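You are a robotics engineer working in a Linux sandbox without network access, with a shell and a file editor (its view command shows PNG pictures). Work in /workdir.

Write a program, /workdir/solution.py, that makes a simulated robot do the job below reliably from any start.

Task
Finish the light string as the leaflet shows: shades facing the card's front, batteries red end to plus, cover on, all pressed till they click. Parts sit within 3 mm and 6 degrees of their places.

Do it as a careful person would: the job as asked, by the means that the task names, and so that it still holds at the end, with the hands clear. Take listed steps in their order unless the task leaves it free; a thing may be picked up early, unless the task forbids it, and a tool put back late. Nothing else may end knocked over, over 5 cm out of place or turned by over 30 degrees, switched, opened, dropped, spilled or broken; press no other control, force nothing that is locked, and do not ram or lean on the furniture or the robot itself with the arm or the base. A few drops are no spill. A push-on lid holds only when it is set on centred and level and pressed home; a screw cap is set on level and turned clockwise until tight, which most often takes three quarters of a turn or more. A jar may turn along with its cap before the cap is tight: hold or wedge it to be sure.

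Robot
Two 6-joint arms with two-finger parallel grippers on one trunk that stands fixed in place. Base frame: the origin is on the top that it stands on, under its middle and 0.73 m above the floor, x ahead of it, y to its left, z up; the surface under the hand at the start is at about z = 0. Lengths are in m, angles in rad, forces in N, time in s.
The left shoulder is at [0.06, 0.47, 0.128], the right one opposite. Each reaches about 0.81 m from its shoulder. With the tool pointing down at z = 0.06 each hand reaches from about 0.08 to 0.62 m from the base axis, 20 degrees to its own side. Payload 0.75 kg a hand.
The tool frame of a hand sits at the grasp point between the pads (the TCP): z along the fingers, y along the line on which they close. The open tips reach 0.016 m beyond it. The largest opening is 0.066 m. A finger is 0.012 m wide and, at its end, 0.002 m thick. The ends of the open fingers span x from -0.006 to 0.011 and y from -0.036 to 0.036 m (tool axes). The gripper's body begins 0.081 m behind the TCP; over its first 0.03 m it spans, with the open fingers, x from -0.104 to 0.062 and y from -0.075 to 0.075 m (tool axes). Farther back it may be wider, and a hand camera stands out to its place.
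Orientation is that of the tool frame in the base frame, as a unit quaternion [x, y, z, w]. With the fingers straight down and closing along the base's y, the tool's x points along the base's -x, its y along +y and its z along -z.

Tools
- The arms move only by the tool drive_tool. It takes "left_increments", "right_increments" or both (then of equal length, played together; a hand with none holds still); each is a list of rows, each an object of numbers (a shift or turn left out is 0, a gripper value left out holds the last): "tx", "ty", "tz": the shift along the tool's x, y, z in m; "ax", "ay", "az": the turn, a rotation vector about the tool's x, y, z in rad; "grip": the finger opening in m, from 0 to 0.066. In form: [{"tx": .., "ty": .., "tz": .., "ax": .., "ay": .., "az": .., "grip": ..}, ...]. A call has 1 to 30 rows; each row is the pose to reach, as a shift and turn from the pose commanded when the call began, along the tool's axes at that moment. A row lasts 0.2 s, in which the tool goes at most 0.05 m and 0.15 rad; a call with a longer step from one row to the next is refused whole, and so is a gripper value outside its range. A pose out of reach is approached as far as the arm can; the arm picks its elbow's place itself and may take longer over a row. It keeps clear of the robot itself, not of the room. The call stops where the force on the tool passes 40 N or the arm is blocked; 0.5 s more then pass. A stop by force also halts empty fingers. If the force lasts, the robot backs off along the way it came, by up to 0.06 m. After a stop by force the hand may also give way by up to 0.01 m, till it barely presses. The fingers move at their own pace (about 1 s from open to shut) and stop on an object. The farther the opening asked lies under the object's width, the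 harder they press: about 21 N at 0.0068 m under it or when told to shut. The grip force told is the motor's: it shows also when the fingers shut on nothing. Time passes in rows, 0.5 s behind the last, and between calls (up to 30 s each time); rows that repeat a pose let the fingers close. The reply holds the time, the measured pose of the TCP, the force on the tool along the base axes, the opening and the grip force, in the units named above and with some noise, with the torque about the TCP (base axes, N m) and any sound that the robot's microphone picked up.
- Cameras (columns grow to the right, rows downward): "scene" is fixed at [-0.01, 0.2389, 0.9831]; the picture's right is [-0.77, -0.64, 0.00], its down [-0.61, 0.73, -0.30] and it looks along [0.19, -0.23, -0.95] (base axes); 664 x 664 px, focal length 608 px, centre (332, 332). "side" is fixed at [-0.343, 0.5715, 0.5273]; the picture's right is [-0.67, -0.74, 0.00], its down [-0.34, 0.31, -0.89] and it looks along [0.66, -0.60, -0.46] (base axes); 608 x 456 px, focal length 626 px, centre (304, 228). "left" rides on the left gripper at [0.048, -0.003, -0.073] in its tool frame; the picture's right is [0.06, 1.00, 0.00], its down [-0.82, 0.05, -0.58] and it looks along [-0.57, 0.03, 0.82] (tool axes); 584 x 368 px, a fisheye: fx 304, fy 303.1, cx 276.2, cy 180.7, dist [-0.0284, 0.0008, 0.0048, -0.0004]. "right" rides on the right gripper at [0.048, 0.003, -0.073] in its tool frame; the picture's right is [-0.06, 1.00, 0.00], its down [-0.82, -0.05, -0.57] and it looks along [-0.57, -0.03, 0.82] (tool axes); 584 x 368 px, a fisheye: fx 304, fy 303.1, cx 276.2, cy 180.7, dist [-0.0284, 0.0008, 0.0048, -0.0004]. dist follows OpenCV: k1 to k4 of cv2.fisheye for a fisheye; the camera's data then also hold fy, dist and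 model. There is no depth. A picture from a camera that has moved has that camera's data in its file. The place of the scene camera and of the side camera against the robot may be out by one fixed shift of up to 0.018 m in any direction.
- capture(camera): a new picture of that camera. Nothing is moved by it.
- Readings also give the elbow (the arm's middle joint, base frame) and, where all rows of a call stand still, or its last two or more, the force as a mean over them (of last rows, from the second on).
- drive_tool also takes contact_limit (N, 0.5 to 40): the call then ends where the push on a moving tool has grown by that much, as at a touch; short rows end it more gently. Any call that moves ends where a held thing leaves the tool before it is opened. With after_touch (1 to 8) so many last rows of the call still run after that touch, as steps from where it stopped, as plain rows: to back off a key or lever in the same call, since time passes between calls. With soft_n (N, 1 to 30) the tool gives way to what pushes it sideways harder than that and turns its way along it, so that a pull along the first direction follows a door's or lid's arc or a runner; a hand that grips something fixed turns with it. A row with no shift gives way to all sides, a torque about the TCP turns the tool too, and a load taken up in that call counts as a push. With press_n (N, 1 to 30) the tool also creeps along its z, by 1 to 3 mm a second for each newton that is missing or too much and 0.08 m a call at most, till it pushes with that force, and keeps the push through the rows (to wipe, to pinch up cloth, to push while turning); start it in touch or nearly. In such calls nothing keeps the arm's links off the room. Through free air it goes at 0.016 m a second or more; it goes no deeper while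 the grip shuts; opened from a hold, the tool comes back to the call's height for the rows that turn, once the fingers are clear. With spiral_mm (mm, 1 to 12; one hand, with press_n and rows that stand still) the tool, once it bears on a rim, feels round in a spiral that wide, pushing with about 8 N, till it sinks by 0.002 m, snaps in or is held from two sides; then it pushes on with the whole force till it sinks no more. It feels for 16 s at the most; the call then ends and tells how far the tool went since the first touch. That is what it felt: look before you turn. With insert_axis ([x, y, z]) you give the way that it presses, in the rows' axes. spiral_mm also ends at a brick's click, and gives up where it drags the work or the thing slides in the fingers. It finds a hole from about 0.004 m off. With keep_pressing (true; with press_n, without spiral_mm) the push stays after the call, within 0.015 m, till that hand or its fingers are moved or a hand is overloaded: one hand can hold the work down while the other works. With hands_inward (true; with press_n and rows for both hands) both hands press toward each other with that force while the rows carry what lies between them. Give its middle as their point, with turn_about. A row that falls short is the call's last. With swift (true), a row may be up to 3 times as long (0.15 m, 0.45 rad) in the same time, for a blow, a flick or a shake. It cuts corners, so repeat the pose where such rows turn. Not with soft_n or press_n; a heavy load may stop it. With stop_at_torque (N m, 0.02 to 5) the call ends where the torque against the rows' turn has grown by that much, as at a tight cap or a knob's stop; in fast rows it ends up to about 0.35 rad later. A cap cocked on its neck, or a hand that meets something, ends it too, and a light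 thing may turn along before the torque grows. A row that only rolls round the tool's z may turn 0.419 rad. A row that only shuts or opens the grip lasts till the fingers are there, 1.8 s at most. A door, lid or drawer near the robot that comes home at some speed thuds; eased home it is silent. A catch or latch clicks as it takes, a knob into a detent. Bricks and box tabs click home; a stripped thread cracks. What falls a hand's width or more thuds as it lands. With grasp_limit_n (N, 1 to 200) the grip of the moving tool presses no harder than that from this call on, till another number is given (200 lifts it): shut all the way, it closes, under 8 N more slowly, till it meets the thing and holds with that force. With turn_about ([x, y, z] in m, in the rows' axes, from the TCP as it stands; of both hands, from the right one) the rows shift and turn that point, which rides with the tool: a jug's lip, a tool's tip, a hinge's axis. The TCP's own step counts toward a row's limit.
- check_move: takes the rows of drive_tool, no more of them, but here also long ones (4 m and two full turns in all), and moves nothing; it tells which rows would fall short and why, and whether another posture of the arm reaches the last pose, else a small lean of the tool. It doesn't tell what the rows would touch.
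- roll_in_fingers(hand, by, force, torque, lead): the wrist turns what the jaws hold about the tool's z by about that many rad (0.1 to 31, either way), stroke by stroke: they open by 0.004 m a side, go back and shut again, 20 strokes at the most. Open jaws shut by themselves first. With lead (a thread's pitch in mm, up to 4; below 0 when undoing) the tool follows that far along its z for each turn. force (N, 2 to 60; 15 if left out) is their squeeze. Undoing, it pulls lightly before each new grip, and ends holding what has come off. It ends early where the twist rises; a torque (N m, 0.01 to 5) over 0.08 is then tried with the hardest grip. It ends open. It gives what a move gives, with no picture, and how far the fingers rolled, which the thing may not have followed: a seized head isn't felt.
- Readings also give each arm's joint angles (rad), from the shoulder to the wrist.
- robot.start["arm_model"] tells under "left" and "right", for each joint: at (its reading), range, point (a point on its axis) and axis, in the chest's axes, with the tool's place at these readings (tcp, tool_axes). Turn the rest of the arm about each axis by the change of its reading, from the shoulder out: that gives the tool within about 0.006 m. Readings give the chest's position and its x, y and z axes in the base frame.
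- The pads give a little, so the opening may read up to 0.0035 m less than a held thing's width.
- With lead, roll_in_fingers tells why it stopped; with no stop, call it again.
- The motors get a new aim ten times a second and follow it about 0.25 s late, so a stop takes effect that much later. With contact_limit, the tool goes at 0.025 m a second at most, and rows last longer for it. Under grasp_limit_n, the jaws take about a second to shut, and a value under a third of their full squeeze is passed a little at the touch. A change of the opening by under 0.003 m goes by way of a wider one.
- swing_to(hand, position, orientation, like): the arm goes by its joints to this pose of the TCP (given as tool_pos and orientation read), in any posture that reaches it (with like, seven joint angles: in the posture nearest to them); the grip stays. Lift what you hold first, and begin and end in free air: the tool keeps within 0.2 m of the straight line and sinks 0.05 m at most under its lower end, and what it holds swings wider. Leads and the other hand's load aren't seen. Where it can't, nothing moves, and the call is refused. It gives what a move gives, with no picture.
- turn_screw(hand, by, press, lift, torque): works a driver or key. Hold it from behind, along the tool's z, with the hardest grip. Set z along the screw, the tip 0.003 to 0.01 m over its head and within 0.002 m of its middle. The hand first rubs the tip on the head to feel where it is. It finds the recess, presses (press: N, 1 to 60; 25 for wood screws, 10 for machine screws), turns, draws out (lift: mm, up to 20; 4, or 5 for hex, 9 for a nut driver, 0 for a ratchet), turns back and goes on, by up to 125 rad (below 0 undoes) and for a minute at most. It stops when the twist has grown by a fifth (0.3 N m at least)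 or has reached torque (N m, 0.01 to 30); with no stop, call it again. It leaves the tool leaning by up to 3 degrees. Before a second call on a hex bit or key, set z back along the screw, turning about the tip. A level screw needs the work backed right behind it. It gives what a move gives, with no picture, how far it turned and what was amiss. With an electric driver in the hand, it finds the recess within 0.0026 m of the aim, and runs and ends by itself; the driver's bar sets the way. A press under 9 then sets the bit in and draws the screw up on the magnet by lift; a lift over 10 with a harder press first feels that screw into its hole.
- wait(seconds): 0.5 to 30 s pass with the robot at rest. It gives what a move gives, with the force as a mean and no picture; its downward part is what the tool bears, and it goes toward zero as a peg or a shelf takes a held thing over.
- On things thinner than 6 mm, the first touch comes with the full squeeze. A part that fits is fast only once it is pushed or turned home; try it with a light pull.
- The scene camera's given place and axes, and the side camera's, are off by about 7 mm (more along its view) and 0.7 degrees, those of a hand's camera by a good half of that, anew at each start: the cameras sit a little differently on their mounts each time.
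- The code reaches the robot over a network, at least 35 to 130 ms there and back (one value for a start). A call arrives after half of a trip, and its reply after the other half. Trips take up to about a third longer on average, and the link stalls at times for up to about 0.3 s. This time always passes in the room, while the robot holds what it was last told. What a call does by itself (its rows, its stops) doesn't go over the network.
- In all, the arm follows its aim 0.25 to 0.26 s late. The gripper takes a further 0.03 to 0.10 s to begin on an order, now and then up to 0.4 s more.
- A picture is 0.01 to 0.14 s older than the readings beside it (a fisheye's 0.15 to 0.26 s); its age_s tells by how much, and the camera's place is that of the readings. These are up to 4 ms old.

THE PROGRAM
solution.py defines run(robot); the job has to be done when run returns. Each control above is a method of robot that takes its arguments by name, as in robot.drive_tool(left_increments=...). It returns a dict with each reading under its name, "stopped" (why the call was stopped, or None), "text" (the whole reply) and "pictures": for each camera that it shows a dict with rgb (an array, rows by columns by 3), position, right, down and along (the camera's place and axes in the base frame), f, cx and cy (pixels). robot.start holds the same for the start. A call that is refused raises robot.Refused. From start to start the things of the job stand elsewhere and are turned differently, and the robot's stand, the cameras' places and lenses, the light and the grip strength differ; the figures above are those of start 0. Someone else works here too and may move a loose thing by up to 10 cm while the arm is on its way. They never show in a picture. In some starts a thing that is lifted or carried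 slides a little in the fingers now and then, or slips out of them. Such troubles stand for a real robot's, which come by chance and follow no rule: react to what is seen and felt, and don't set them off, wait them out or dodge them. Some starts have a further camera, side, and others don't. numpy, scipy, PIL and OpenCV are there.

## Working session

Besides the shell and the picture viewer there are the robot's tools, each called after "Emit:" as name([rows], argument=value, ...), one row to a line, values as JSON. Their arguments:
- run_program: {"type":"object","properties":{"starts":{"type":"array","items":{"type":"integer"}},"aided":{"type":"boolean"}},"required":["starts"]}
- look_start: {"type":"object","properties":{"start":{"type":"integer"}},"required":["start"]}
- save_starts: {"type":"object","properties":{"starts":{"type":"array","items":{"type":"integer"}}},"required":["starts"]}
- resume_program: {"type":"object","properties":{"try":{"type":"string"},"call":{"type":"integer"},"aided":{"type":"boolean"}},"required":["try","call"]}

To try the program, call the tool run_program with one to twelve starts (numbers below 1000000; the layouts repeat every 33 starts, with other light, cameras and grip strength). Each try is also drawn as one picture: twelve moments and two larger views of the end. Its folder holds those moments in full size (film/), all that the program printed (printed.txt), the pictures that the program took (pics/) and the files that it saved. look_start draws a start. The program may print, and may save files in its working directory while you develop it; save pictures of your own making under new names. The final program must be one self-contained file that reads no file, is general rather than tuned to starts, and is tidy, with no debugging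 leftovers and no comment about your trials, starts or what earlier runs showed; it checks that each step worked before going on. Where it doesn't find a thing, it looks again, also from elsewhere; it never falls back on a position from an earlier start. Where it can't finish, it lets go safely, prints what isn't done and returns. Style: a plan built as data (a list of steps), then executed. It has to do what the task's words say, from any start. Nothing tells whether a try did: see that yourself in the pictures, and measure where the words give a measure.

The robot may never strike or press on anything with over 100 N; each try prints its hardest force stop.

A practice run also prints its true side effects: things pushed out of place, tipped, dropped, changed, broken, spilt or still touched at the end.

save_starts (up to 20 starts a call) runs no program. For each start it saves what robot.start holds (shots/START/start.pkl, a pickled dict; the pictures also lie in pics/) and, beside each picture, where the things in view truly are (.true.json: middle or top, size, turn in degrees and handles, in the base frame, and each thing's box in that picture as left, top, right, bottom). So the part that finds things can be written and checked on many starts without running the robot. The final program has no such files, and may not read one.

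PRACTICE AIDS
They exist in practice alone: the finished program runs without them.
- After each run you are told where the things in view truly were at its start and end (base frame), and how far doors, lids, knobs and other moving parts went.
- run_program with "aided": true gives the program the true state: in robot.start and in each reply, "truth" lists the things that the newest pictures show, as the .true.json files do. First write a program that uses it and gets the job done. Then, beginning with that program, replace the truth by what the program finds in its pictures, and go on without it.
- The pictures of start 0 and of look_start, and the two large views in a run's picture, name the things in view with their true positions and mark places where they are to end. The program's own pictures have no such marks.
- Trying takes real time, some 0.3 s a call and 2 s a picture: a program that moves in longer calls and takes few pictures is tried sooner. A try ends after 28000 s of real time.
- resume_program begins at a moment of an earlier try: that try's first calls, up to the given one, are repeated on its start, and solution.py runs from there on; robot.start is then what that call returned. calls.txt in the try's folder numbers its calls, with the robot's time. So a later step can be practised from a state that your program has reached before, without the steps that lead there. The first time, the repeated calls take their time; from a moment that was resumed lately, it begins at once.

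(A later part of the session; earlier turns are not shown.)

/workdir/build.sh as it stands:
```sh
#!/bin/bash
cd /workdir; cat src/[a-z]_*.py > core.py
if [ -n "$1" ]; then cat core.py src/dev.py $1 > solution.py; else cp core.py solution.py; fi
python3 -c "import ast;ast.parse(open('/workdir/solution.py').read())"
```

```bash
cd /workdir; sed -n 330,620p src/g_job.py; cat src/h_plan.py; cat src/dev.py; cat exp/none.py exp/lose.py
```

```text
            for pose, turns in self.grasps(arm, part, for_fitting):
                tool = pose @ part.kind.grasp(*turns)
                if self.can_work(arm, tool, raised(tool, pose)):
                    yield arm, pose, turns

    def pick(self, part, arm, pose, turns):
        """Takes a part up, after a last look at it. Returns False, with the hand raised, if it isn't as expected."""
        kind, (yaw, pitch, _, rise) = part.kind, turns
        grasp, opening = kind.grasp(*turns), kind.width(yaw) + SLACK
        above = raised(pose @ grasp, pose)
        self.travel(arm, above, OPEN, then=backed(pose @ grasp, APPROACH))
        part.pose = pose
        there = self.locate(self.sight(arm), part)
        waist = upright(UP * kind.waist)
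        off = (part.pose @ waist).minus(pose @ waist)
        moved = np.linalg.norm(off[3:]) > 0.011 or abs(off[2]) > 0.25 or np.linalg.norm(off[:2]) > 0.4
        tool = (pose @ waist).nudged(off * [0, 0, 1, 1, 1, 1]) @ waist.inv() @ grasp
        if not there or moved or not self.can_work(arm, tool, raised(tool, pose)):
            part.studied = there
            arm.go(above)
            return False
        arm.go(backed(tool, 0.04), opening, tolerance=0.0015)
        arm.go(tool.shifted(UP * (0.015 if kind in self.room.fallen else 0.007)), pace=0.015, tolerance=0.001)
        arm.lower(tool, TOUCH, beyond=0.005 if kind.lookalikes else 0.0)
        arm.ease()
        arm.grip(0)
        part.views = ()
        if abs(arm.width - kind.width(kind.squared(yaw))) > 0.006:
            arm.grip(opening)
            arm.go(above)
            part.studied = False
            return False
        self.room.loose.remove(part)
        part.pose, arm.load = kind.grasp(kind.squared(yaw), pitch, 0, rise).inv(), part
        arm.go(raised(tool, pose), pace=0.02)
        return True

    def free_points(self, arm, fitter):
        """Points of the table with room for an arm's load that the fitter reaches too, the best first."""
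        room, kind = self.room, arm.load.kind
        points, colour, seen = self.overview.from_above([0.2, 0, 0], 0.36, 0.01)
        reach = np.linalg.norm(kind.extent[:2]) if kind.lookalikes else kind.extent[0]
        bare = cv2.distanceTransform((is_plain(colour) & seen).astype(np.uint8), cv2.DIST_L2, 3) * 0.01 > reach + 0.01
        points, bare = points[::2, ::2].reshape(-1, 3), bare[::2, ::2].ravel()
        gap = np.min([room.gaps(points, solid) for solid in room.solids(arm)] + [room.bounds(points)], 0) - reach
        far = np.max([np.linalg.norm(points - a.foot, axis=1) for a in (arm, fitter)], 0)
        cost = 0.3 * ~bare + 3 * (0.04 - gap).clip(0) + abs(far - 0.3) + 0.3 * np.linalg.norm(points - arm.true().p, axis=1)
        roomy = np.min([np.linalg.norm(points - a.foot, axis=1) for a in self.arms], 0) > 0.22
        roomy &= (np.linalg.norm(points, axis=1) > 0.115) & (points[:, 0] > 0.07)
        usable = np.flatnonzero((gap > 0.015) & (far < 0.565) & roomy)
        return points[usable[cost[usable].argsort()][:60]]

    def handy(self, arm, part):
        """Whether an arm can grip a part for fitting it or, if it has tipped over, so as to turn it up."""
        if part.tipped:
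            return any(abs(turns[1]) < part.pose.tilt - 0.6 for _, turns in islice(self.grasps(arm, part, False), 1))
        return any(self.grasps(arm, Part(part.kind, upright(part.pose.p, part.pose.yaw), turned=True), True))

    def free_places(self, arm, fitter):
        """Poses in which an arm can set its load down, as nearly upright as it can, so that it is handy for the fitter."""
        room, kind, grasp = self.room, arm.load.kind, arm.load.pose.inv()
        lean = np.pi - grasp.tilt
        axis = unit(np.cross(UP, grasp.R[:, 2])) if lean < 3 else grasp.R[:, 1]
        tilts = [tilt for tilt in sorted((*kind.tilts, 0.25)) if abs(lean - tilt) < LEANING]
        yaws = np.radians([0, 45, -45, 90, -90, 135, -135, 180])
        for tilt, point, yaw in product(tilts, self.free_points(arm, fitter), yaws):
            place = kind.resting(turn(UP * yaw) @ turn(axis * tilt), point)
            tool = place @ grasp
            if (room.allows(arm, tool, arm.width + SLACK) and room.allows(arm, raised(tool, place))
                    and self.handy(fitter, Part(kind, place)) and self.can_work(arm, tool, raised(tool, place))):
                yield place

    def set_down(self, arm, fitter):
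        """Puts the load on the table, within the fitter's reach."""
        part = arm.load
        place = next(self.free_places(arm, fitter), None)
        if place is None:
            raise Trouble(f"there is no free place for the {part.kind.name}")
        tool = place @ part.pose.inv()
        self.travel(arm, raised(tool, place), then=tool.shifted(UP * 0.04))
        try:
            self.sight(arm)
        except Trouble:
            part.studied = False
            self.room.lose(part.kind)
        if self.room.allows(arm, place @ part.pose.inv(), bounds_only=True):
            tool = place @ part.pose.inv()
        arm.go(tool.shifted(UP * 0.03), pace=0.015)
        arm.lower(tool, TOUCH, step=0.003)
        self.let_go(arm, self.room.loose)
        if not part.tipped:
            part.pose.p[2] = 0
        if place.tilt > 0.1:
            part.studied = False

    def let_go(self, arm, among, opening=None):
        """Opens the fingers where they are and lifts them clear; the part joins a list."""
        part, tool = arm.load, arm.true()
        arm.ease()
        arm.grip(min(opening or arm.width + SLACK, OPEN))
        arm.load, part.pose = None, tool @ part.pose
        if not part.tipped:
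            part.pose = upright(part.pose.p, part.pose.yaw)
        among.append(part)
        arm.go(raised(tool, part.pose), pace=0.02)
        return part

    def unblock(self, part):
        """Moves a loose neighbour away from a part that cannot be gripped. Returns whether it found one to move."""
        for other in sorted(self.room.loose, key=lambda other: np.linalg.norm(other.pose.p - part.pose.p)):
            arms = self.nearest(other.pose.p)
            if other is not part and np.linalg.norm(other.pose.p - part.pose.p) < 0.08 and self.study(arms[0], other):
                grip = next(self.grips(arms, other, False), None)
                if grip and self.pick(other, *grip):
                    self.set_down(grip[0], grip[0])
                    return True
        return False

    def fetch(self, kind, seat):
        """Gets a part into a hand with the grip for fitting it, unless it has fallen onto the seat. Returns the arm."""
        tool = raised(seat @ kind.grasp(), seat)
        able = [arm for arm in self.nearest(seat.p) if self.room.allows(arm, tool, margin=0.004, bounds_only=True)]
        if not able:
            raise Trouble("neither hand reaches the place")
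        for _ in range(10):
            part = self.choose(kind, able[0])
            if not (part.studied and part.turned):
                if not self.study(self.nearest(part.pose.p)[0], part):
                    self.give_up(part)
                    continue
                if part.lies_at(seat):
                    self.room.loose.remove(part)
                    self.room.fitted.append(part)
                    return able[0]
            direct = next(self.grips(able, part, True), None)
            grip = direct or next(self.grips(self.nearest(part.pose.p), part, False), None)
            if grip is None and not self.unblock(part):
                self.give_up(part)
                raise Trouble(f"the {kind.name} cannot be gripped where it is")
            if grip and self.pick(part, *grip):
                if direct:
                    return grip[0]
                self.set_down(grip[0], grip[0] if grip[1].tilt > TIPPED else able[0])
        raise Trouble(f"the {kind.name} could not be taken up")

    # fitting parts

    def set_on(self, arm, seat, way):
        """Lowers the load onto its seat, trying a little to each side if it catches, and lets go of it there."""
        part = arm.load
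        over = raised(seat @ part.pose.inv(), seat)
        first = over.shifted(way.survey)
        self.travel(arm, first if self.room.allows(arm, first, arm.width, bounds_only=True) else over)
        self.sight(arm)
        arm.go(raised(seat @ part.pose.inv(), seat))
        for offset in SEARCH:
            arm.go((seat @ part.pose.inv()).shifted(UP * (way.hover + 0.004)), pace=0.015, tolerance=0.001)
            self.sight(arm)
            goal = seat.shifted(way.aim) @ part.pose.inv()
            goal = goal.shifted(goal.R @ offset)
            arm.go(goal.shifted(UP * way.hover), tolerance=0.0005)
            part.clicked, left = arm.lower(goal, way.force, way.entered)
            if part.clicked or left < way.entered:
                return self.let_go(arm, self.room.fitted, way.opening)
            arm.ease()
            arm.go(arm.true().shifted(UP * 0.008), touching=True)
        raise Trouble(f"the {part.kind.name} does not go onto its place")

    def press(self, arm, part, seat, force):
        """Presses on a part's top with the shut fingertips until it clicks."""
        top = seat.p + UP * part.kind.extent[2]
        goal = hanging(top, seat.yaw + part.kind.side)
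        goal = goal.shifted(-goal.R @ [PAD_X, 0, TIP_Z])
        self.travel(arm, goal.shifted(UP * 0.05), 0.004)
        arm.go(goal.shifted(UP * 0.02), tolerance=0.001)
        self.sight(arm)
        arm.go(goal.shifted(UP * 0.014), tolerance=0.0007)
        clicked, _ = arm.lower(goal, force)
        part.clicked |= clicked
        arm.ease()
        arm.go(goal.shifted(UP * 0.05))

    def adjust(self, arm, part, seat, force):
        """Grips a shade on its bulb, presses it if it hasn't clicked, and turns it to the front."""
        grasp = part.kind.grasp(np.clip(wrap(seat.yaw - part.pose.yaw) / 2, -0.5, 0.5))
        tool = upright([*seat.p[:2], part.pose.p[2]], part.pose.yaw) @ grasp
        self.travel(arm, raised(tool, seat), OPEN, then=tool.shifted(UP * 0.045))
        self.sight(arm)
        arm.go(tool.shifted(UP * 0.04), part.kind.width(0) + SLACK, tolerance=0.001)
        arm.go(tool, pace=0.015, tolerance=0.0007)
        arm.grip(0)
        self.room.fitted.remove(part)
        low = part.pose.p[2] < seat.p[2] + 0.003
        part.pose, arm.load = grasp.inv(), part
        if not part.clicked:
            snapped, _ = arm.lower(arm.true().shifted(-UP * 0.004), force, free=arm.force[2])
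            part.clicked = snapped or low
            arm.ease()
        self.sight(arm)
        goal = seat @ part.pose.inv()
        arm.go(Pose(turn(UP * wrap(goal.yaw - arm.true().yaw)) @ arm.true().R, arm.true().p), touching=True)
        self.let_go(arm, self.room.fitted)

    def inspect(self, arm, part, seat):
        """Measures how a part lies at its seat. Returns its turn and shift from there."""
        kind = part.kind
        view = self.look_at(arm, seat.p, lambda yaw: 2 * abs(wrap(yaw - seat.yaw - kind.side)))
        if view is None:
            raise Trouble(f"the {arm.name} hand has no way to look at the {kind.name}")
        pose, share = fit_outline(view, kind, seat, [0.02, 0.02, 0.05, 0.002, 0.002, 0.004], (12, 6, 3, 2, 2))
        if kind.face:
            pose, shown = find_face(view, kind, pose)
            pose = pose if shown > 0.2 else pose.spun(1.0)
        if share < 0.55:
            if not part.clicked:
                self.room.fitted.remove(part)
                self.room.lose(kind)
            raise Trouble(f"the {kind.name} is not seen on its place")
        part.pose = upright(pose.p, pose.yaw if kind.period else seat.yaw)
        return part.pose.minus(seat)

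    def fit(self, kind, place, way):
        """Fits one part at a place on the card, and sees that it sits there."""
        seat = self.room.card @ upright(place)
        part = next((part for part in self.room.fitted
                     if part.kind is kind and np.linalg.norm((part.pose.p - seat.p)[:2]) < 0.012), None)
        arm = self.nearest(seat.p)[0]
        if part is None:
            arm = self.fetch(kind, seat)
            part = self.set_on(arm, seat, way) if arm.load else self.room.fitted[-1]
        for _ in range(3):
            if way.push and not part.clicked:
                self.press(arm, part, seat, way.push)
            off = self.inspect(arm, part, seat)
            home = off[5] < (0.004 if part.clicked else 0.001) and np.linalg.norm(off[3:5]) < 0.004
            if home and abs(off[2]) < np.radians(3.5):
                part.pose = seat
                return
            if not way.push:
                self.adjust(arm, part, seat, way.force)
        if not part.clicked:
            self.room.fitted.remove(part)
            self.room.loose.append(part)
            self.room.lose(kind)
        raise Trouble(f"the {kind.name} does not sit right")

    # after trouble, and at the end

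    def withdraw(self, arm):
        """Lifts a hand from among the parts: straight up or, where its own foot is in the way, at a slant."""
        tool = arm.true()
        rise = 0.095 - tool.p[2]
        outward = unit((tool.p - arm.foot) * [1, 1, 0])
        for way in (UP, -tool.R[:, 2], UP + 0.5 * outward, UP + outward):
            goal = arm.joints_for(tool.shifted(way * rise / way[2]))
            path = None if goal is None else arm.path(arm.q, goal, 0.015)
            if path and arm.permits(path[1:]):
                arm.follow(path)
                return
        raise Trouble(f"the {arm.name} hand has no way up")

    def recover(self):
        """Lifts the hands, sets down what they hold, and takes new bearings in case the card has shifted."""
        for arm in self.arms:
            arm.ease()
            if arm.load and arm.width < 0.004:
                self.room.lose(arm.load.kind)
                arm.load = None
            if not arm.load and arm.width < OPEN - 0.02 and arm.true().p[2] < 0.07:
                arm.grip(arm.width + 0.008)
            if arm.true().p[2] < 0.085:
                self.withdraw(arm)
            if arm.load:
                self.set_down(arm, arm)
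        for arm in self.arms:
            if arm.sightings:
                self.take_bearings(arm)

    def stand_clear(self):
        for arm in self.arms:
            self.park(arm)


# ---------------------------------------------------------------- the plan

@dataclass
class Way:
    """How a kind of part is fitted. Heights count from where it sits in the end."""
    survey: tuple  # a shift from there to where the hand's camera sees enough of the card
    aim: tuple  # a shift from there to where it goes in most easily
    hover: float  # the height from which it is lowered step by step
    entered: float  # the height under which it has found its way
    force: float  # the most with which the grip pushes it
    push: float = 0.0  # the most with which the fingertips then press on it, if they do
    opening: float = 0.0  # how far the fingers open as they let go, if there is little room


ONTO_BULB = Way((0.025, 0, 0), (-0.0007, 0, 0), hover=0.030, entered=0.0105, force=14)
INTO_BOX = Way((0, -0.03, 0), (0, -0.0007, 0), hover=0.021, entered=0.008, force=5, push=16, opening=0.022)
ONTO_BOX = Way((0, -0.03, 0), (-0.0005, -0.0005, 0), hover=0.014, entered=0.004, force=8, push=22)

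PLAN = [
    ("find the card and the parts", Job.survey, ()),
    *((f"fit a {kind.name} on bulb {k + 1}", Job.fit, (kind, BULBS[k] + UP * 0.004, ONTO_BULB))
      for first, kind in enumerate((PUMPKIN, GHOST, CAULDRON)) for k in (first, first + 3)),
    ("fit the rear battery", Job.fit, (BATTERY, BOX + [0.015, 0, 0.0025], INTO_BOX)),
    ("fit the front battery", Job.fit, (BATTERY, BOX + [-0.015, 0, 0.0025], INTO_BOX)),
    ("fit the cover", Job.fit, (COVER, BOX + UP * 0.0105, ONTO_BOX)),
]
ATTEMPTS = 5


def attempt(job, name, action, arguments=()):
    """Runs one action and tells whether it worked."""
    try:
        action(job, *arguments)
        return True
    except (Trouble, job.robot.Refused, np.linalg.LinAlgError, cv2.error) as trouble:
        print(f"{name}: {trouble}")
        return False


def run(robot):
    job = Job(robot)
    steps = list(PLAN)
    while steps:
        for _ in range(ATTEMPTS):
            if attempt(job, *steps[0]):
                print("done:", steps.pop(0)[0])
                break
            any(attempt(job, "make the hands free", Job.recover) for _ in range(ATTEMPTS))
        else:
            break
    attempt(job, "take the hands away", Job.stand_clear)
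    for name, _, _ in steps:
        print("NOT DONE:", name)


# ======== dev harness
import pickle as _pk, traceback as _tb, time as _time, sys as _sys
np.set_printoptions(suppress=True, linewidth=170, precision=1)
class Rec:
    def __init__(s, robot):
        s._r=robot; s.start=robot.start; s.Refused=robot.Refused; s.log=[('start',{},robot.start)]; s.notes=[]; s.lines=[]
    def say(s,*a):
        s.lines.append(f'[{len(s.log)-1}] '+' '.join(map(str,a)))
    def __getattr__(s,k):
        def f(**kw):
            r=getattr(s._r,k)(**kw); s.log.append((k,kw,r))
            if k!='capture' and k!='check_move':
                ex=[x for x in r['text'].split('\n') if not x.startswith(('left_','right_','chest','clock','left joints','right joints','stops so far','head pan'))]
                if ex: s.say('   ',ex)
            return r
        return f
    def save(s):
        for k,kw,r in s.log:
            for p in r.get('pictures',{}).values():
                if isinstance(p.get('rgb'),np.ndarray): p['png']=cv2.imencode('.png',p.pop('rgb'))[1]
        _pk.dump((s.log,s.notes),open('log.pkl','wb'))
        open('trace.txt','w').write('\n'.join(s.lines)+'\n')
_R=None
def _P(p): return (p.R.copy(),p.p.copy())
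def _s(p): return f'{p.p*1000} yaw {np.degrees(wrap(p.yaw)):.1f}'+(f' TILT {np.degrees(p.tilt):.0f}' if p.tilt>.05 else '')
def _hook(owner,name,after=None,before=None):
    g=globals(); f=g[name] if owner is None else getattr(owner,name)
    def w(*a,**k):
        c=before(*a,**k) if before else None
        r=f(*a,**k)
        if after: after(c,r,*a,**k)
        return r
    if owner is None: g[name]=w
    else: setattr(owner,name,w)
def _caller(): return _sys._getframe(3).f_code.co_name.replace('<genexpr>','locate')
def _look(c,v,arm):
    v.call=len(_R.log)-1; v.arm=arm.name
_hook(Arm,'look',_look)
def _fo(c,r,view,kind,guess,*a):
    if _caller()=='fit_fallen': return
    _R.notes.append(dict(t='fit',call=getattr(view,'call',None),arm=getattr(view,'arm',None),kind=kind.name,cam=_P(view.pose),guess=_P(guess),pose=_P(r[0]),share=r[1],by=_caller(),clear=np.packbits(view.clear>0)))
    if _caller() not in ('measure_load','locate'): _R.say('   fit',_caller(),kind.name,'share %.2f'%r[1],'moved',r[0].minus(guess)*1000,'at',r[0].p*1000)
def _nf(): return len(_R.notes)
def _shares(c): return [n['share'] for n in _R.notes[c:] if n['t']=='fit'] or [0]
_hook(Job,'measure_load',lambda c,r,job,arm,v:_R.say('   load',arm.load.kind.name,'n',len(_shares(c[0])),'share %.2f'%max(_shares(c[0])),'moved',arm.load.pose.minus(c[1])*1000,'at',arm.load.pose.p*1000),lambda job,arm,v:(_nf(),arm.load.pose))
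_hook(Job,'locate',lambda c,r,job,v,part:_R.say('   locate',r,part.kind.name,'share %.2f'%max(_shares(c[0])),'moved',part.pose.minus(c[1])[2:]*1000,'at',_s(part.pose)),lambda job,v,part:(_nf(),part.pose))
_hook(None,'fit_outline',_fo)
def _ff(c,r,view,kind,pose):
    _R.notes.append(dict(t='face',call=getattr(view,'call',None),arm=getattr(view,'arm',None),kind=kind.name,cam=_P(view.pose),pose=_P(r[0]),shown=r[1],clear=np.packbits(view.clear>0)))
    _R.say('   face shown %.2f'%r[1],'turn %.1f'%np.degrees(rotvec(pose.R.T@r[0].R)[2]),'yaw %.1f'%np.degrees(wrap(r[0].yaw)))
_hook(None,'find_face',_ff)
def _tc(c,r,view,card,*a):
    _R.notes.append(dict(t='card',call=getattr(view,'call',len(_R.log)-1),arm=getattr(view,'arm',None),cam=_P(r[0]),prior=_P(view.pose),card=_P(card),count=r[1],info=r[2]))
    _R.say('   card',r[1],r[0].minus(view.pose)*1000)
_hook(None,'track_card',_tc)
_hook(None,'match_leaflet',lambda c,r,*a:_R.say('leaflet',_s(r[0]),'%.2f'%r[1]))
_hook(Arm,'find_fingers',lambda c,r,arm,v:_R.say('fingers',arm.name,r,arm.lens.minus(arm.nominal)*1000))
_hook(Room,'take_stock',lambda c,r,room,*a:_R.say('stock',(a[1][:2]*1000).round(),' '.join(f'{p.kind.name[:3]}{p.score:.2f}@{p.pose.p[0]*1000:.0f},{p.pose.p[1]*1000:.0f}' for p in room.loose)))
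_hook(Room,'find_twine',lambda c,r,room,v,m,h:_R.say('twine',r,room.fixtures[-1][0].p*1000 if r else m*1000))
def _low_b(arm,goal,*a,**k): return len(_R.log)
def _low(c,r,arm,goal,*a,**k):
    rows=[x[2] for x in _R.log[c:]]
    _R.say('  lower',r[0],'left %.1f'%(r[1]*1000),'miss',(goal@[0,0,TIP_Z]-arm.true()@[0,0,TIP_Z])*1000,'z',np.array([x[arm.name+'_tool_pos'][2] for x in rows])[-9:]*1000,'Fz',np.array([x[arm.name+'_force'][2] for x in rows]))
_hook(Arm,'lower',_low,_low_b)
_hook(Arm,'grip',lambda c,r,arm,w:_R.say('  grip',w,'->',arm.width,'tool',arm.true().p*1000,'Fz',arm.force[2]))
_hook(Job,'let_go',lambda c,r,*a,**k:_R.say('  let go',_s(r.pose)))
for _n in ('study','pick','set_down','set_on','press','adjust','search','give_up','recover','unblock','withdraw'):
    if hasattr(Job,_n): _hook(Job,_n,before=(lambda n:lambda job,*a,**k:_R.say(n.upper(),*[x.name if hasattr(x,'name') else x.kind.name+' '+_s(x.pose) if isinstance(x,Part) else _s(x) if isinstance(x,Pose) else np.degrees(x) if isinstance(x,list) else '' for x in a]))(_n))
_hook(Job,'inspect',lambda c,r,*a:_R.say('INSPECT',r*1000))
_run=run
_print=print
def print(*a):
    _R.say('##',*a)
    if not str(a[0]).startswith('done'): _print(f'[{len(_R.log)-1}]',*a)
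def run(robot):
    global _R
    _R=Rec(robot); t=_time.process_time()
    try: _run(_R)
    except Exception: _print(_tb.format_exc()[-1500:])
    finally:
        _print('calls',len(_R.log),'pics',sum(k=='capture' for k,_,_ in _R.log),'cpu %.0f'%(_time.process_time()-t)); _R.save()

_rng=np.random.default_rng()
_due={}
_fit=Job.fit
_armed=set()
def _arm(job,kind,place,way):
    if tuple(place) not in _armed:
        _armed.add(tuple(place));_due.clear()
        if _rng.random()<.6: _due[kind]=int(_rng.integers(2,24))
    return _fit(job,kind,place,way)
PLAN[1:]=[(n,_arm,a) for n,_,a in PLAN[1:]]
_drive=Arm.drive
def _lossy(arm,aims,grip=None,touching=False):
    k=arm.load and arm.load.kind
    if k in _due and grip is None and not touching:
        if _due[k]<=len(aims):
            _drive(arm,aims[:max(_due.pop(k),1)]);p=arm.true().p
            _drive(arm,[arm.aim],min(arm.width+.007,OPEN),True);_drive(arm,[arm.aim],0,True)
            raise Trouble(f'FORCED drop at {(p*1000).round()}')
        _due[k]-=len(aims)
    return _drive(arm,aims,grip,touching)
Arm.drive=_lossy
```

```bash
cd /workdir; ./build.sh exp/none.py; cp -r src keep/src_027
```

```text
(no output)
```

Emit:
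run_program(starts=[2012,2013,2014,2015,2016,2017,2018,2019,2020,2021,2022,2023])

```text
start 2012: the program ran to its end; ended at 769 s after 640 calls; force stops 0; side effects: none; picture: runs/027_start2012/film.png
truly, at the start (base frame, m): pumpkin shade middle [0.149, 0.258, 0.02], turned 37.0 degrees; ghost shade middle [0.153, -0.147, 0.022], turned -89.0 degrees; cauldron shade middle [0.205, 0.328, 0.017], turned -91.0 degrees; pumpkin shade middle [0.342, -0.355, 0.02], turned -109.0 degrees; ghost shade middle [0.307, 0.3, 0.022], turned -26.0 degrees; cauldron shade middle [0.407, 0.262, 0.017], turned -88.0 degrees; battery middle [0.287, -0.287, 0.011], turned -90.0 degrees; battery middle [0.327, -0.287, 0.011], turned -90.0 degrees; battery cover middle [0.117, -0.349, 0.011], turned 146.0 degrees; light string card middle [0.275, -0.01, 0.024], turned -90.0 degrees; leaflet middle [0.601, 0.04, 0.133], turned -97.0 degrees; ball of twine middle [0.257, 0.421, 0.036], turned -111.0 degrees
truly, at the end (base frame, m): pumpkin shade middle [0.253, 0.15, 0.036], turned -91.0 degrees; ghost shade middle [0.253, -0.034, 0.038], turned -90.0 degrees; cauldron shade middle [0.253, 0.058, 0.033], turned -91.0 degrees; pumpkin shade middle [0.297, 0.012, 0.036], turned -90.0 degrees; ghost shade middle [0.297, 0.104, 0.038], turned -91.0 degrees; cauldron shade middle [0.297, -0.08, 0.033], turned -81.0 degrees; battery middle [0.29, -0.148, 0.021], turned -90.0 degrees; battery middle [0.26, -0.148, 0.021], turned -91.0 degrees; battery cover middle [0.275, -0.148, 0.034], turned -90.0 degrees; ball of twine middle [0.257, 0.421, 0.036], turned -111.0 degrees
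calls 641 pics 58 cpu 13

start 2013: the program ran to its end; ended at 758 s after 660 calls; force stops 0; side effects: none; picture: runs/027_start2013/film.png
truly, at the start (base frame, m): pumpkin shade middle [0.231, 0.269, 0.02], turned 175.0 degrees; ghost shade middle [0.17, -0.234, 0.022], turned -85.0 degrees; cauldron shade middle [0.157, 0.301, 0.017], turned -120.0 degrees; pumpkin shade middle [0.412, -0.254, 0.02], turned -137.0 degrees; ghost shade middle [0.374, 0.323, 0.022], turned 52.0 degrees; cauldron shade middle [0.311, 0.223, 0.017], turned -76.0 degrees; battery middle [0.287, -0.287, 0.011], turned -90.0 degrees; battery middle [0.327, -0.287, 0.011], turned -90.0 degrees; battery cover middle [0.151, -0.359, 0.011], turned -103.0 degrees; light string card middle [0.275, -0.01, 0.024], turned -90.0 degrees; leaflet middle [0.528, 0.078, 0.133], turned -86.0 degrees; ball of twine middle [0.274, 0.428, 0.036], turned -111.0 degrees
truly, at the end (base frame, m): pumpkin shade middle [0.253, 0.151, 0.036], turned -90.0 degrees; ghost shade middle [0.253, -0.033, 0.038], turned -90.0 degrees; cauldron shade middle [0.253, 0.059, 0.033], turned -120.0 degrees; pumpkin shade middle [0.297, 0.013, 0.036], turned -91.0 degrees; ghost shade middle [0.297, 0.105, 0.038], turned -90.0 degrees; cauldron shade middle [0.297, -0.079, 0.033], turned -13.0 degrees; battery middle [0.29, -0.147, 0.021], turned -91.0 degrees; battery middle [0.26, -0.147, 0.021], turned -90.0 degrees; battery cover middle [0.275, -0.147, 0.034], turned 90.0 degrees; ball of twine middle [0.274, 0.428, 0.036], turned -111.0 degrees; leaflet middle [0.528, 0.078, 0.133], turned -86.0 degrees
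calls 661 pics 60 cpu 14

start 2014: the program ran to its end; ended at 738 s after 644 calls; force stops 0; side effects: none; picture: runs/027_start2014/film.png
truly, at the start (base frame, m): pumpkin shade middle [0.146, 0.265, 0.02], turned -43.0 degrees; ghost shade middle [0.21, -0.197, 0.022], turned -134.0 degrees; cauldron shade middle [0.178, 0.36, 0.017], turned -145.0 degrees; pumpkin shade middle [0.307, -0.328, 0.02], turned -58.0 degrees; ghost shade middle [0.319, 0.348, 0.022], turned 9.0 degrees; cauldron shade middle [0.413, 0.227, 0.017], turned 30.0 degrees; battery middle [0.287, -0.237, 0.011], turned -90.0 degrees; battery middle [0.327, -0.237, 0.011], turned -90.0 degrees; battery cover middle [0.177, -0.312, 0.011], turned -90.0 degrees; light string card middle [0.275, 0.04, 0.024], turned -90.0 degrees; leaflet middle [0.541, -0.091, 0.133], turned -97.0 degrees; ball of twine middle [0.249, 0.487, 0.036], turned -96.0 degrees
truly, at the end (base frame, m): pumpkin shade middle [0.254, 0.199, 0.036], turned -90.0 degrees; ghost shade middle [0.254, 0.015, 0.038], turned -90.0 degrees; cauldron shade middle [0.254, 0.107, 0.033], turned -130.0 degrees; pumpkin shade middle [0.298, 0.061, 0.036], turned -90.0 degrees; ghost shade middle [0.298, 0.153, 0.038], turned -90.0 degrees; cauldron shade middle [0.298, -0.031, 0.033], turned 30.0 degrees; battery middle [0.291, -0.099, 0.021], turned -90.0 degrees; battery middle [0.261, -0.099, 0.021], turned -91.0 degrees; battery cover middle [0.276, -0.099, 0.034], turned -90.0 degrees; ball of twine middle [0.249, 0.487, 0.036], turned -96.0 degrees; leaflet middle [0.541, -0.091, 0.133], turned -97.0 degrees
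calls 645 pics 59 cpu 14

start 2015: the program ran to its end; ended at 737 s after 668 calls; force stops 0; side effects: none; picture: runs/027_start2015/film.png
truly, at the start (base frame, m): pumpkin shade middle [0.109, 0.184, 0.02], turned -67.0 degrees; ghost shade middle [0.177, -0.17, 0.022], turned -92.0 degrees; cauldron shade middle [0.144, 0.299, 0.017], turned -124.0 degrees; pumpkin shade middle [0.385, -0.305, 0.02], turned -139.0 degrees; ghost shade middle [0.347, 0.28, 0.022], turned -68.0 degrees; cauldron shade middle [0.409, 0.266, 0.017], turned -99.0 degrees; battery middle [0.287, -0.287, 0.011], turned -90.0 degrees; battery middle [0.326, -0.282, 0.011], turned -90.0 degrees; battery cover middle [0.17, -0.382, 0.011], turned -90.0 degrees; light string card middle [0.275, -0.01, 0.024], turned -90.0 degrees; ball of twine middle [0.296, 0.409, 0.036], turned -95.0 degrees; leaflet middle [0.607, -0.002, 0.133], turned -89.0 degrees
truly, at the end (base frame, m): pumpkin shade middle [0.253, 0.15, 0.036], turned -90.0 degrees; ghost shade middle [0.253, -0.034, 0.038], turned -90.0 degrees; cauldron shade middle [0.253, 0.058, 0.033], turned -123.0 degrees; pumpkin shade middle [0.297, 0.013, 0.036], turned -90.0 degrees; ghost shade middle [0.297, 0.105, 0.038], turned -90.0 degrees; cauldron shade middle [0.297, -0.079, 0.033], turned -101.0 degrees; battery middle [0.29, -0.147, 0.022], turned -90.0 degrees; battery middle [0.26, -0.148, 0.022], turned -90.0 degrees; battery cover middle [0.275, -0.147, 0.034], turned -89.0 degrees; ball of twine middle [0.296, 0.409, 0.036], turned -95.0 degrees
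calls 669 pics 59 cpu 15

start 2016: the program ran to its end; ended at 684 s after 599 calls; force stops 0; side effects: none; picture: runs/027_start2016/film.png
truly, at the start (base frame, m): pumpkin shade middle [0.112, 0.116, 0.02], turned -97.0 degrees; ghost shade middle [0.177, -0.238, 0.022], turned -6.0 degrees; cauldron shade middle [0.171, 0.228, 0.017], turned -170.0 degrees; pumpkin shade middle [0.209, -0.311, 0.02], turned 18.0 degrees; ghost shade middle [0.305, 0.278, 0.022], turned -62.0 degrees; cauldron shade middle [0.235, 0.251, 0.017], turned -60.0 degrees; battery middle [0.287, -0.287, 0.011], turned -90.0 degrees; battery middle [0.327, -0.287, 0.011], turned -90.0 degrees; battery cover middle [0.197, -0.444, 0.011], turned -177.0 degrees; leaflet middle [0.52, 0.019, 0.133], turned -94.0 degrees; light string card middle [0.275, -0.01, 0.024], turned -90.0 degrees; ball of twine middle [0.204, 0.41, 0.036], turned -80.0 degrees
truly, at the end (base frame, m): pumpkin shade middle [0.253, 0.15, 0.036], turned -90.0 degrees; ghost shade middle [0.253, -0.034, 0.038], turned -90.0 degrees; cauldron shade middle [0.253, 0.058, 0.033], turned -169.0 degrees; pumpkin shade middle [0.297, 0.012, 0.036], turned -90.0 degrees; ghost shade middle [0.297, 0.104, 0.038], turned -90.0 degrees; cauldron shade middle [0.297, -0.08, 0.033], turned -58.0 degrees; battery middle [0.29, -0.148, 0.021], turned -91.0 degrees; battery middle [0.26, -0.148, 0.021], turned -91.0 degrees; battery cover middle [0.275, -0.148, 0.034], turned 90.0 degrees; ball of twine middle [0.204, 0.41, 0.036], turned -80.0 degrees
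calls 600 pics 57 cpu 12

start 2017: the program ran to its end; ended at 775 s after 661 calls; force stops 0; side effects: none; picture: runs/027_start2017/film.png
truly, at the start (base frame, m): pumpkin shade middle [0.131, 0.246, 0.02], turned 102.0 degrees; ghost shade middle [0.164, -0.095, 0.022], turned -54.0 degrees; cauldron shade middle [0.167, 0.359, 0.017], turned -86.0 degrees; pumpkin shade middle [0.406, -0.252, 0.02], turned -149.0 degrees; ghost shade middle [0.297, 0.364, 0.022], turned -29.0 degrees; cauldron shade middle [0.259, 0.297, 0.017], turned -124.0 degrees; battery middle [0.287, -0.237, 0.011], turned -90.0 degrees; battery middle [0.327, -0.247, 0.011], turned -81.0 degrees; battery cover middle [0.118, -0.323, 0.011], turned -95.0 degrees; light string card middle [0.275, 0.04, 0.024], turned -90.0 degrees; ball of twine middle [0.235, 0.464, 0.036], turned -104.0 degrees; leaflet middle [0.526, 0.113, 0.133], turned -88.0 degrees
truly, at the end (base frame, m): pumpkin shade middle [0.254, 0.201, 0.036], turned -89.0 degrees; ghost shade middle [0.254, 0.017, 0.038], turned -89.0 degrees; cauldron shade middle [0.254, 0.109, 0.033], turned -55.0 degrees; pumpkin shade middle [0.298, 0.063, 0.036], turned -90.0 degrees; ghost shade middle [0.298, 0.155, 0.038], turned -90.0 degrees; cauldron shade middle [0.298, -0.029, 0.033], turned -124.0 degrees; battery middle [0.291, -0.097, 0.021], turned -90.0 degrees; battery middle [0.261, -0.097, 0.021], turned -90.0 degrees; battery cover middle [0.276, -0.097, 0.034], turned 90.0 degrees; ball of twine middle [0.235, 0.464, 0.036], turned -104.0 degrees; leaflet middle [0.526, 0.113, 0.133], turned -88.0 degrees
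calls 662 pics 60 cpu 15

start 2018: the program ran to its end; ended at 769 s after 659 calls; force stops 0; side effects: none; picture: runs/027_start2018/film.png
truly, at the start (base frame, m): pumpkin shade middle [0.146, 0.177, 0.02], turned -90.0 degrees; ghost shade middle [0.124, -0.207, 0.022], turned -134.0 degrees; cauldron shade middle [0.231, 0.328, 0.017], turned -74.0 degrees; pumpkin shade middle [0.447, -0.287, 0.02], turned -142.0 degrees; ghost shade middle [0.208, 0.245, 0.022], turned -59.0 degrees; cauldron shade middle [0.302, 0.23, 0.017], turned -69.0 degrees; battery middle [0.287, -0.287, 0.011], turned -90.0 degrees; battery middle [0.327, -0.287, 0.011], turned -90.0 degrees; battery cover middle [0.085, -0.317, 0.011], turned -53.0 degrees; light string card middle [0.275, -0.01, 0.024], turned -90.0 degrees; leaflet middle [0.503, 0.121, 0.133], turned -94.0 degrees; ball of twine middle [0.247, 0.445, 0.036], turned -91.0 degrees
truly, at the end (base frame, m): pumpkin shade middle [0.253, 0.151, 0.036], turned -90.0 degrees; ghost shade middle [0.253, -0.033, 0.038], turned -90.0 degrees; cauldron shade middle [0.253, 0.059, 0.033], turned -75.0 degrees; pumpkin shade middle [0.297, 0.013, 0.036], turned -90.0 degrees; ghost shade middle [0.297, 0.105, 0.038], turned -90.0 degrees; cauldron shade middle [0.297, -0.079, 0.033], turned -26.0 degrees; battery middle [0.29, -0.147, 0.022], turned -90.0 degrees; battery middle [0.26, -0.147, 0.022], turned -90.0 degrees; battery cover middle [0.275, -0.147, 0.034], turned 90.0 degrees; ball of twine middle [0.247, 0.445, 0.036], turned -91.0 degrees; leaflet middle [0.503, 0.121, 0.133], turned -94.0 degrees
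calls 660 pics 57 cpu 13

start 2019: the program ran to its end; ended at 657 s after 597 calls; force stops 0; side effects: none; picture: runs/027_start2019/film.png
truly, at the start (base frame, m): pumpkin shade middle [0.083, 0.264, 0.02], turned -118.0 degrees; ghost shade middle [0.144, -0.247, 0.022], turned -105.0 degrees; cauldron shade middle [0.15, 0.317, 0.017], turned -91.0 degrees; pumpkin shade middle [0.389, -0.387, 0.02], turned -117.0 degrees; ghost shade middle [0.229, 0.338, 0.022], turned -44.0 degrees; cauldron shade middle [0.285, 0.255, 0.017], turned -92.0 degrees; battery middle [0.237, -0.287, 0.011], turned -90.0 degrees; battery middle [0.277, -0.289, 0.011], turned -90.0 degrees; battery cover middle [0.045, -0.289, 0.011], turned -51.0 degrees; light string card middle [0.225, -0.01, 0.024], turned -90.0 degrees; leaflet middle [0.464, 0.069, 0.133], turned -87.0 degrees; ball of twine middle [0.225, 0.421, 0.036], turned -91.0 degrees
truly, at the end (base frame, m): pumpkin shade middle [0.204, 0.15, 0.036], turned -90.0 degrees; ghost shade middle [0.204, -0.034, 0.038], turned -89.0 degrees; cauldron shade middle [0.204, 0.058, 0.033], turned -90.0 degrees; pumpkin shade middle [0.248, 0.012, 0.036], turned -90.0 degrees; ghost shade middle [0.248, 0.104, 0.038], turned -89.0 degrees; cauldron shade middle [0.248, -0.08, 0.033], turned -106.0 degrees; battery middle [0.241, -0.148, 0.022], turned -90.0 degrees; battery middle [0.211, -0.148, 0.021], turned -90.0 degrees; battery cover middle [0.226, -0.148, 0.034], turned 90.0 degrees; ball of twine middle [0.225, 0.421, 0.036], turned -91.0 degrees; leaflet middle [0.464, 0.069, 0.133], turned -87.0 degrees
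calls 598 pics 58 cpu 12

start 2020: the program ran to its end; ended at 852 s after 713 calls; force stops 0; side effects: none; picture: runs/027_start2020/film.png
truly, at the start (base frame, m): pumpkin shade middle [0.165, 0.131, 0.02], turned -65.0 degrees; ghost shade middle [0.142, -0.257, 0.022], turned -99.0 degrees; cauldron shade middle [0.166, 0.25, 0.017], turned -73.0 degrees; pumpkin shade middle [0.435, -0.432, 0.02], turned -94.0 degrees; ghost shade middle [0.385, 0.312, 0.022], turned 15.0 degrees; cauldron shade middle [0.325, 0.226, 0.017], turned -109.0 degrees; battery middle [0.287, -0.337, 0.011], turned -90.0 degrees; battery middle [0.327, -0.337, 0.011], turned -90.0 degrees; battery cover middle [0.193, -0.399, 0.011], turned -79.0 degrees; light string card middle [0.275, -0.06, 0.024], turned -90.0 degrees; leaflet middle [0.538, -0.16, 0.133], turned -104.0 degrees; ball of twine middle [0.283, 0.385, 0.036], turned -100.0 degrees
truly, at the end (base frame, m): pumpkin shade middle [0.253, 0.1, 0.036], turned -89.0 degrees; ghost shade middle [0.253, -0.084, 0.038], turned -89.0 degrees; cauldron shade middle [0.253, 0.008, 0.033], turned -74.0 degrees; pumpkin shade middle [0.297, -0.038, 0.036], turned -90.0 degrees; ghost shade middle [0.297, 0.054, 0.038], turned -90.0 degrees; cauldron shade middle [0.297, -0.13, 0.033], turned -109.0 degrees; battery middle [0.29, -0.198, 0.022], turned -90.0 degrees; battery middle [0.261, -0.198, 0.021], turned -90.0 degrees; battery cover middle [0.275, -0.198, 0.034], turned 91.0 degrees; ball of twine middle [0.283, 0.385, 0.036], turned -100.0 degrees; leaflet middle [0.538, -0.16, 0.133], turned -104.0 degrees
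calls 714 pics 63 cpu 15

start 2021: the program ran to its end; ended at 650 s after 555 calls; force stops 0; side effects: none; picture: runs/027_start2021/film.png
truly, at the start (base frame, m): pumpkin shade middle [0.177, 0.235, 0.02], turned -78.0 degrees; ghost shade middle [0.239, -0.321, 0.022], turned -99.0 degrees; cauldron shade middle [0.15, 0.33, 0.017], turned -73.0 degrees; pumpkin shade middle [0.28, -0.392, 0.02], turned -147.0 degrees; ghost shade middle [0.306, 0.329, 0.022], turned -84.0 degrees; cauldron shade middle [0.31, 0.234, 0.017], turned -112.0 degrees; battery middle [0.287, -0.287, 0.011], turned -90.0 degrees; battery middle [0.327, -0.287, 0.011], turned -90.0 degrees; battery cover middle [0.12, -0.322, 0.011], turned -76.0 degrees; leaflet middle [0.476, -0.054, 0.133], turned -96.0 degrees; light string card middle [0.275, -0.01, 0.024], turned -90.0 degrees; ball of twine middle [0.227, 0.41, 0.036], turned -97.0 degrees
truly, at the end (base frame, m): pumpkin shade middle [0.254, 0.15, 0.036], turned -90.0 degrees; ghost shade middle [0.254, -0.034, 0.038], turned -90.0 degrees; cauldron shade middle [0.125, 0.163, 0.017], turned -35.0 degrees; pumpkin shade middle [0.298, 0.012, 0.036], turned -90.0 degrees; ghost shade middle [0.298, 0.104, 0.038], turned -89.0 degrees; cauldron shade middle [0.31, 0.234, 0.017], turned -112.0 degrees; battery middle [0.287, -0.287, 0.011], turned -90.0 degrees; battery middle [0.327, -0.287, 0.011], turned -90.0 degrees; battery cover middle [0.12, -0.322, 0.011], turned -76.0 degrees; ball of twine middle [0.227, 0.41, 0.036], turned -97.0 degrees
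[266] fit a cauldron on bulb 3: the cauldron is not in the fingers as it should be
[328] fit a cauldron on bulb 3: the cauldron is not in the fingers as it should be
[389] fit a cauldron on bulb 3: the cauldron is not in the fingers as it should be
[454] fit a cauldron on bulb 3: the cauldron is not in the fingers as it should be
[520] fit a cauldron on bulb 3: the cauldron is not in the fingers as it should be
[555] NOT DONE: fit a cauldron on bulb 3
[555] NOT DONE: fit a cauldron on bulb 6
[555] NOT DONE: fit the rear battery
[555] NOT DONE: fit the front battery
[555] NOT DONE: fit the cover
calls 556 pics 69 cpu 47

start 2022: the program ran to its end; ended at 698 s after 581 calls; force stops 0; side effects: none; picture: runs/027_start2022/film.png
truly, at the start (base frame, m): pumpkin shade middle [0.035, 0.214, 0.02], turned -66.0 degrees; ghost shade middle [0.123, -0.214, 0.022], turned -166.0 degrees; cauldron shade middle [0.071, 0.297, 0.017], turned -58.0 degrees; pumpkin shade middle [0.311, -0.341, 0.02], turned -91.0 degrees; ghost shade middle [0.188, 0.366, 0.022], turned -71.0 degrees; cauldron shade middle [0.23, 0.307, 0.017], turned -85.0 degrees; battery middle [0.237, -0.237, 0.011], turned -90.0 degrees; battery middle [0.278, -0.233, 0.011], turned -89.0 degrees; battery cover middle [0.134, -0.328, 0.011], turned 32.0 degrees; light string card middle [0.225, 0.04, 0.024], turned -90.0 degrees; leaflet middle [0.549, 0.083, 0.133], turned -84.0 degrees; ball of twine middle [0.216, 0.473, 0.036], turned -80.0 degrees
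truly, at the end (base frame, m): pumpkin shade middle [0.203, 0.2, 0.036], turned -90.0 degrees; ghost shade middle [0.203, 0.016, 0.038], turned -89.0 degrees; cauldron shade middle [0.203, 0.108, 0.033], turned -40.0 degrees; pumpkin shade middle [0.247, 0.062, 0.036], turned -90.0 degrees; ghost shade middle [0.247, 0.154, 0.038], turned -90.0 degrees; cauldron shade middle [0.247, -0.03, 0.033], turned -84.0 degrees; battery middle [0.241, -0.098, 0.022], turned -90.0 degrees; battery middle [0.211, -0.098, 0.021], turned -90.0 degrees; battery cover middle [0.225, -0.098, 0.034], turned -90.0 degrees; ball of twine middle [0.216, 0.473, 0.036], turned -80.0 degrees
calls 582 pics 56 cpu 14

start 2023: the program ran to its end; ended at 680 s after 590 calls; force stops 0; side effects: none; picture: runs/027_start2023/film.png
truly, at the start (base frame, m): pumpkin shade middle [0.105, 0.201, 0.02], turned -35.0 degrees; ghost shade middle [0.217, -0.259, 0.022], turned -27.0 degrees; cauldron shade middle [0.177, 0.223, 0.017], turned -117.0 degrees; pumpkin shade middle [0.234, -0.399, 0.02], turned -102.0 degrees; ghost shade middle [0.325, 0.233, 0.022], turned -48.0 degrees; cauldron shade middle [0.414, 0.19, 0.017], turned -61.0 degrees; battery middle [0.287, -0.287, 0.011], turned -90.0 degrees; battery middle [0.327, -0.287, 0.011], turned -90.0 degrees; battery cover middle [0.133, -0.266, 0.011], turned -60.0 degrees; leaflet middle [0.478, -0.091, 0.133], turned -99.0 degrees; light string card middle [0.275, -0.01, 0.024], turned -90.0 degrees; ball of twine middle [0.233, 0.445, 0.036], turned -99.0 degrees
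truly, at the end (base frame, m): pumpkin shade middle [0.253, 0.15, 0.036], turned -90.0 degrees; ghost shade middle [0.253, -0.034, 0.038], turned -89.0 degrees; cauldron shade middle [0.253, 0.058, 0.033], turned -118.0 degrees; pumpkin shade middle [0.297, 0.012, 0.036], turned -89.0 degrees; ghost shade middle [0.297, 0.104, 0.038], turned -90.0 degrees; cauldron shade middle [0.297, -0.08, 0.033], turned -136.0 degrees; battery middle [0.291, -0.148, 0.022], turned -90.0 degrees; battery middle [0.261, -0.148, 0.021], turned -89.0 degrees; battery cover middle [0.276, -0.148, 0.034], turned -90.0 degrees; ball of twine middle [0.233, 0.445, 0.036], turned -99.0 degrees; leaflet middle [0.478, -0.091, 0.133], turned -99.0 degrees
calls 591 pics 58 cpu 12
```

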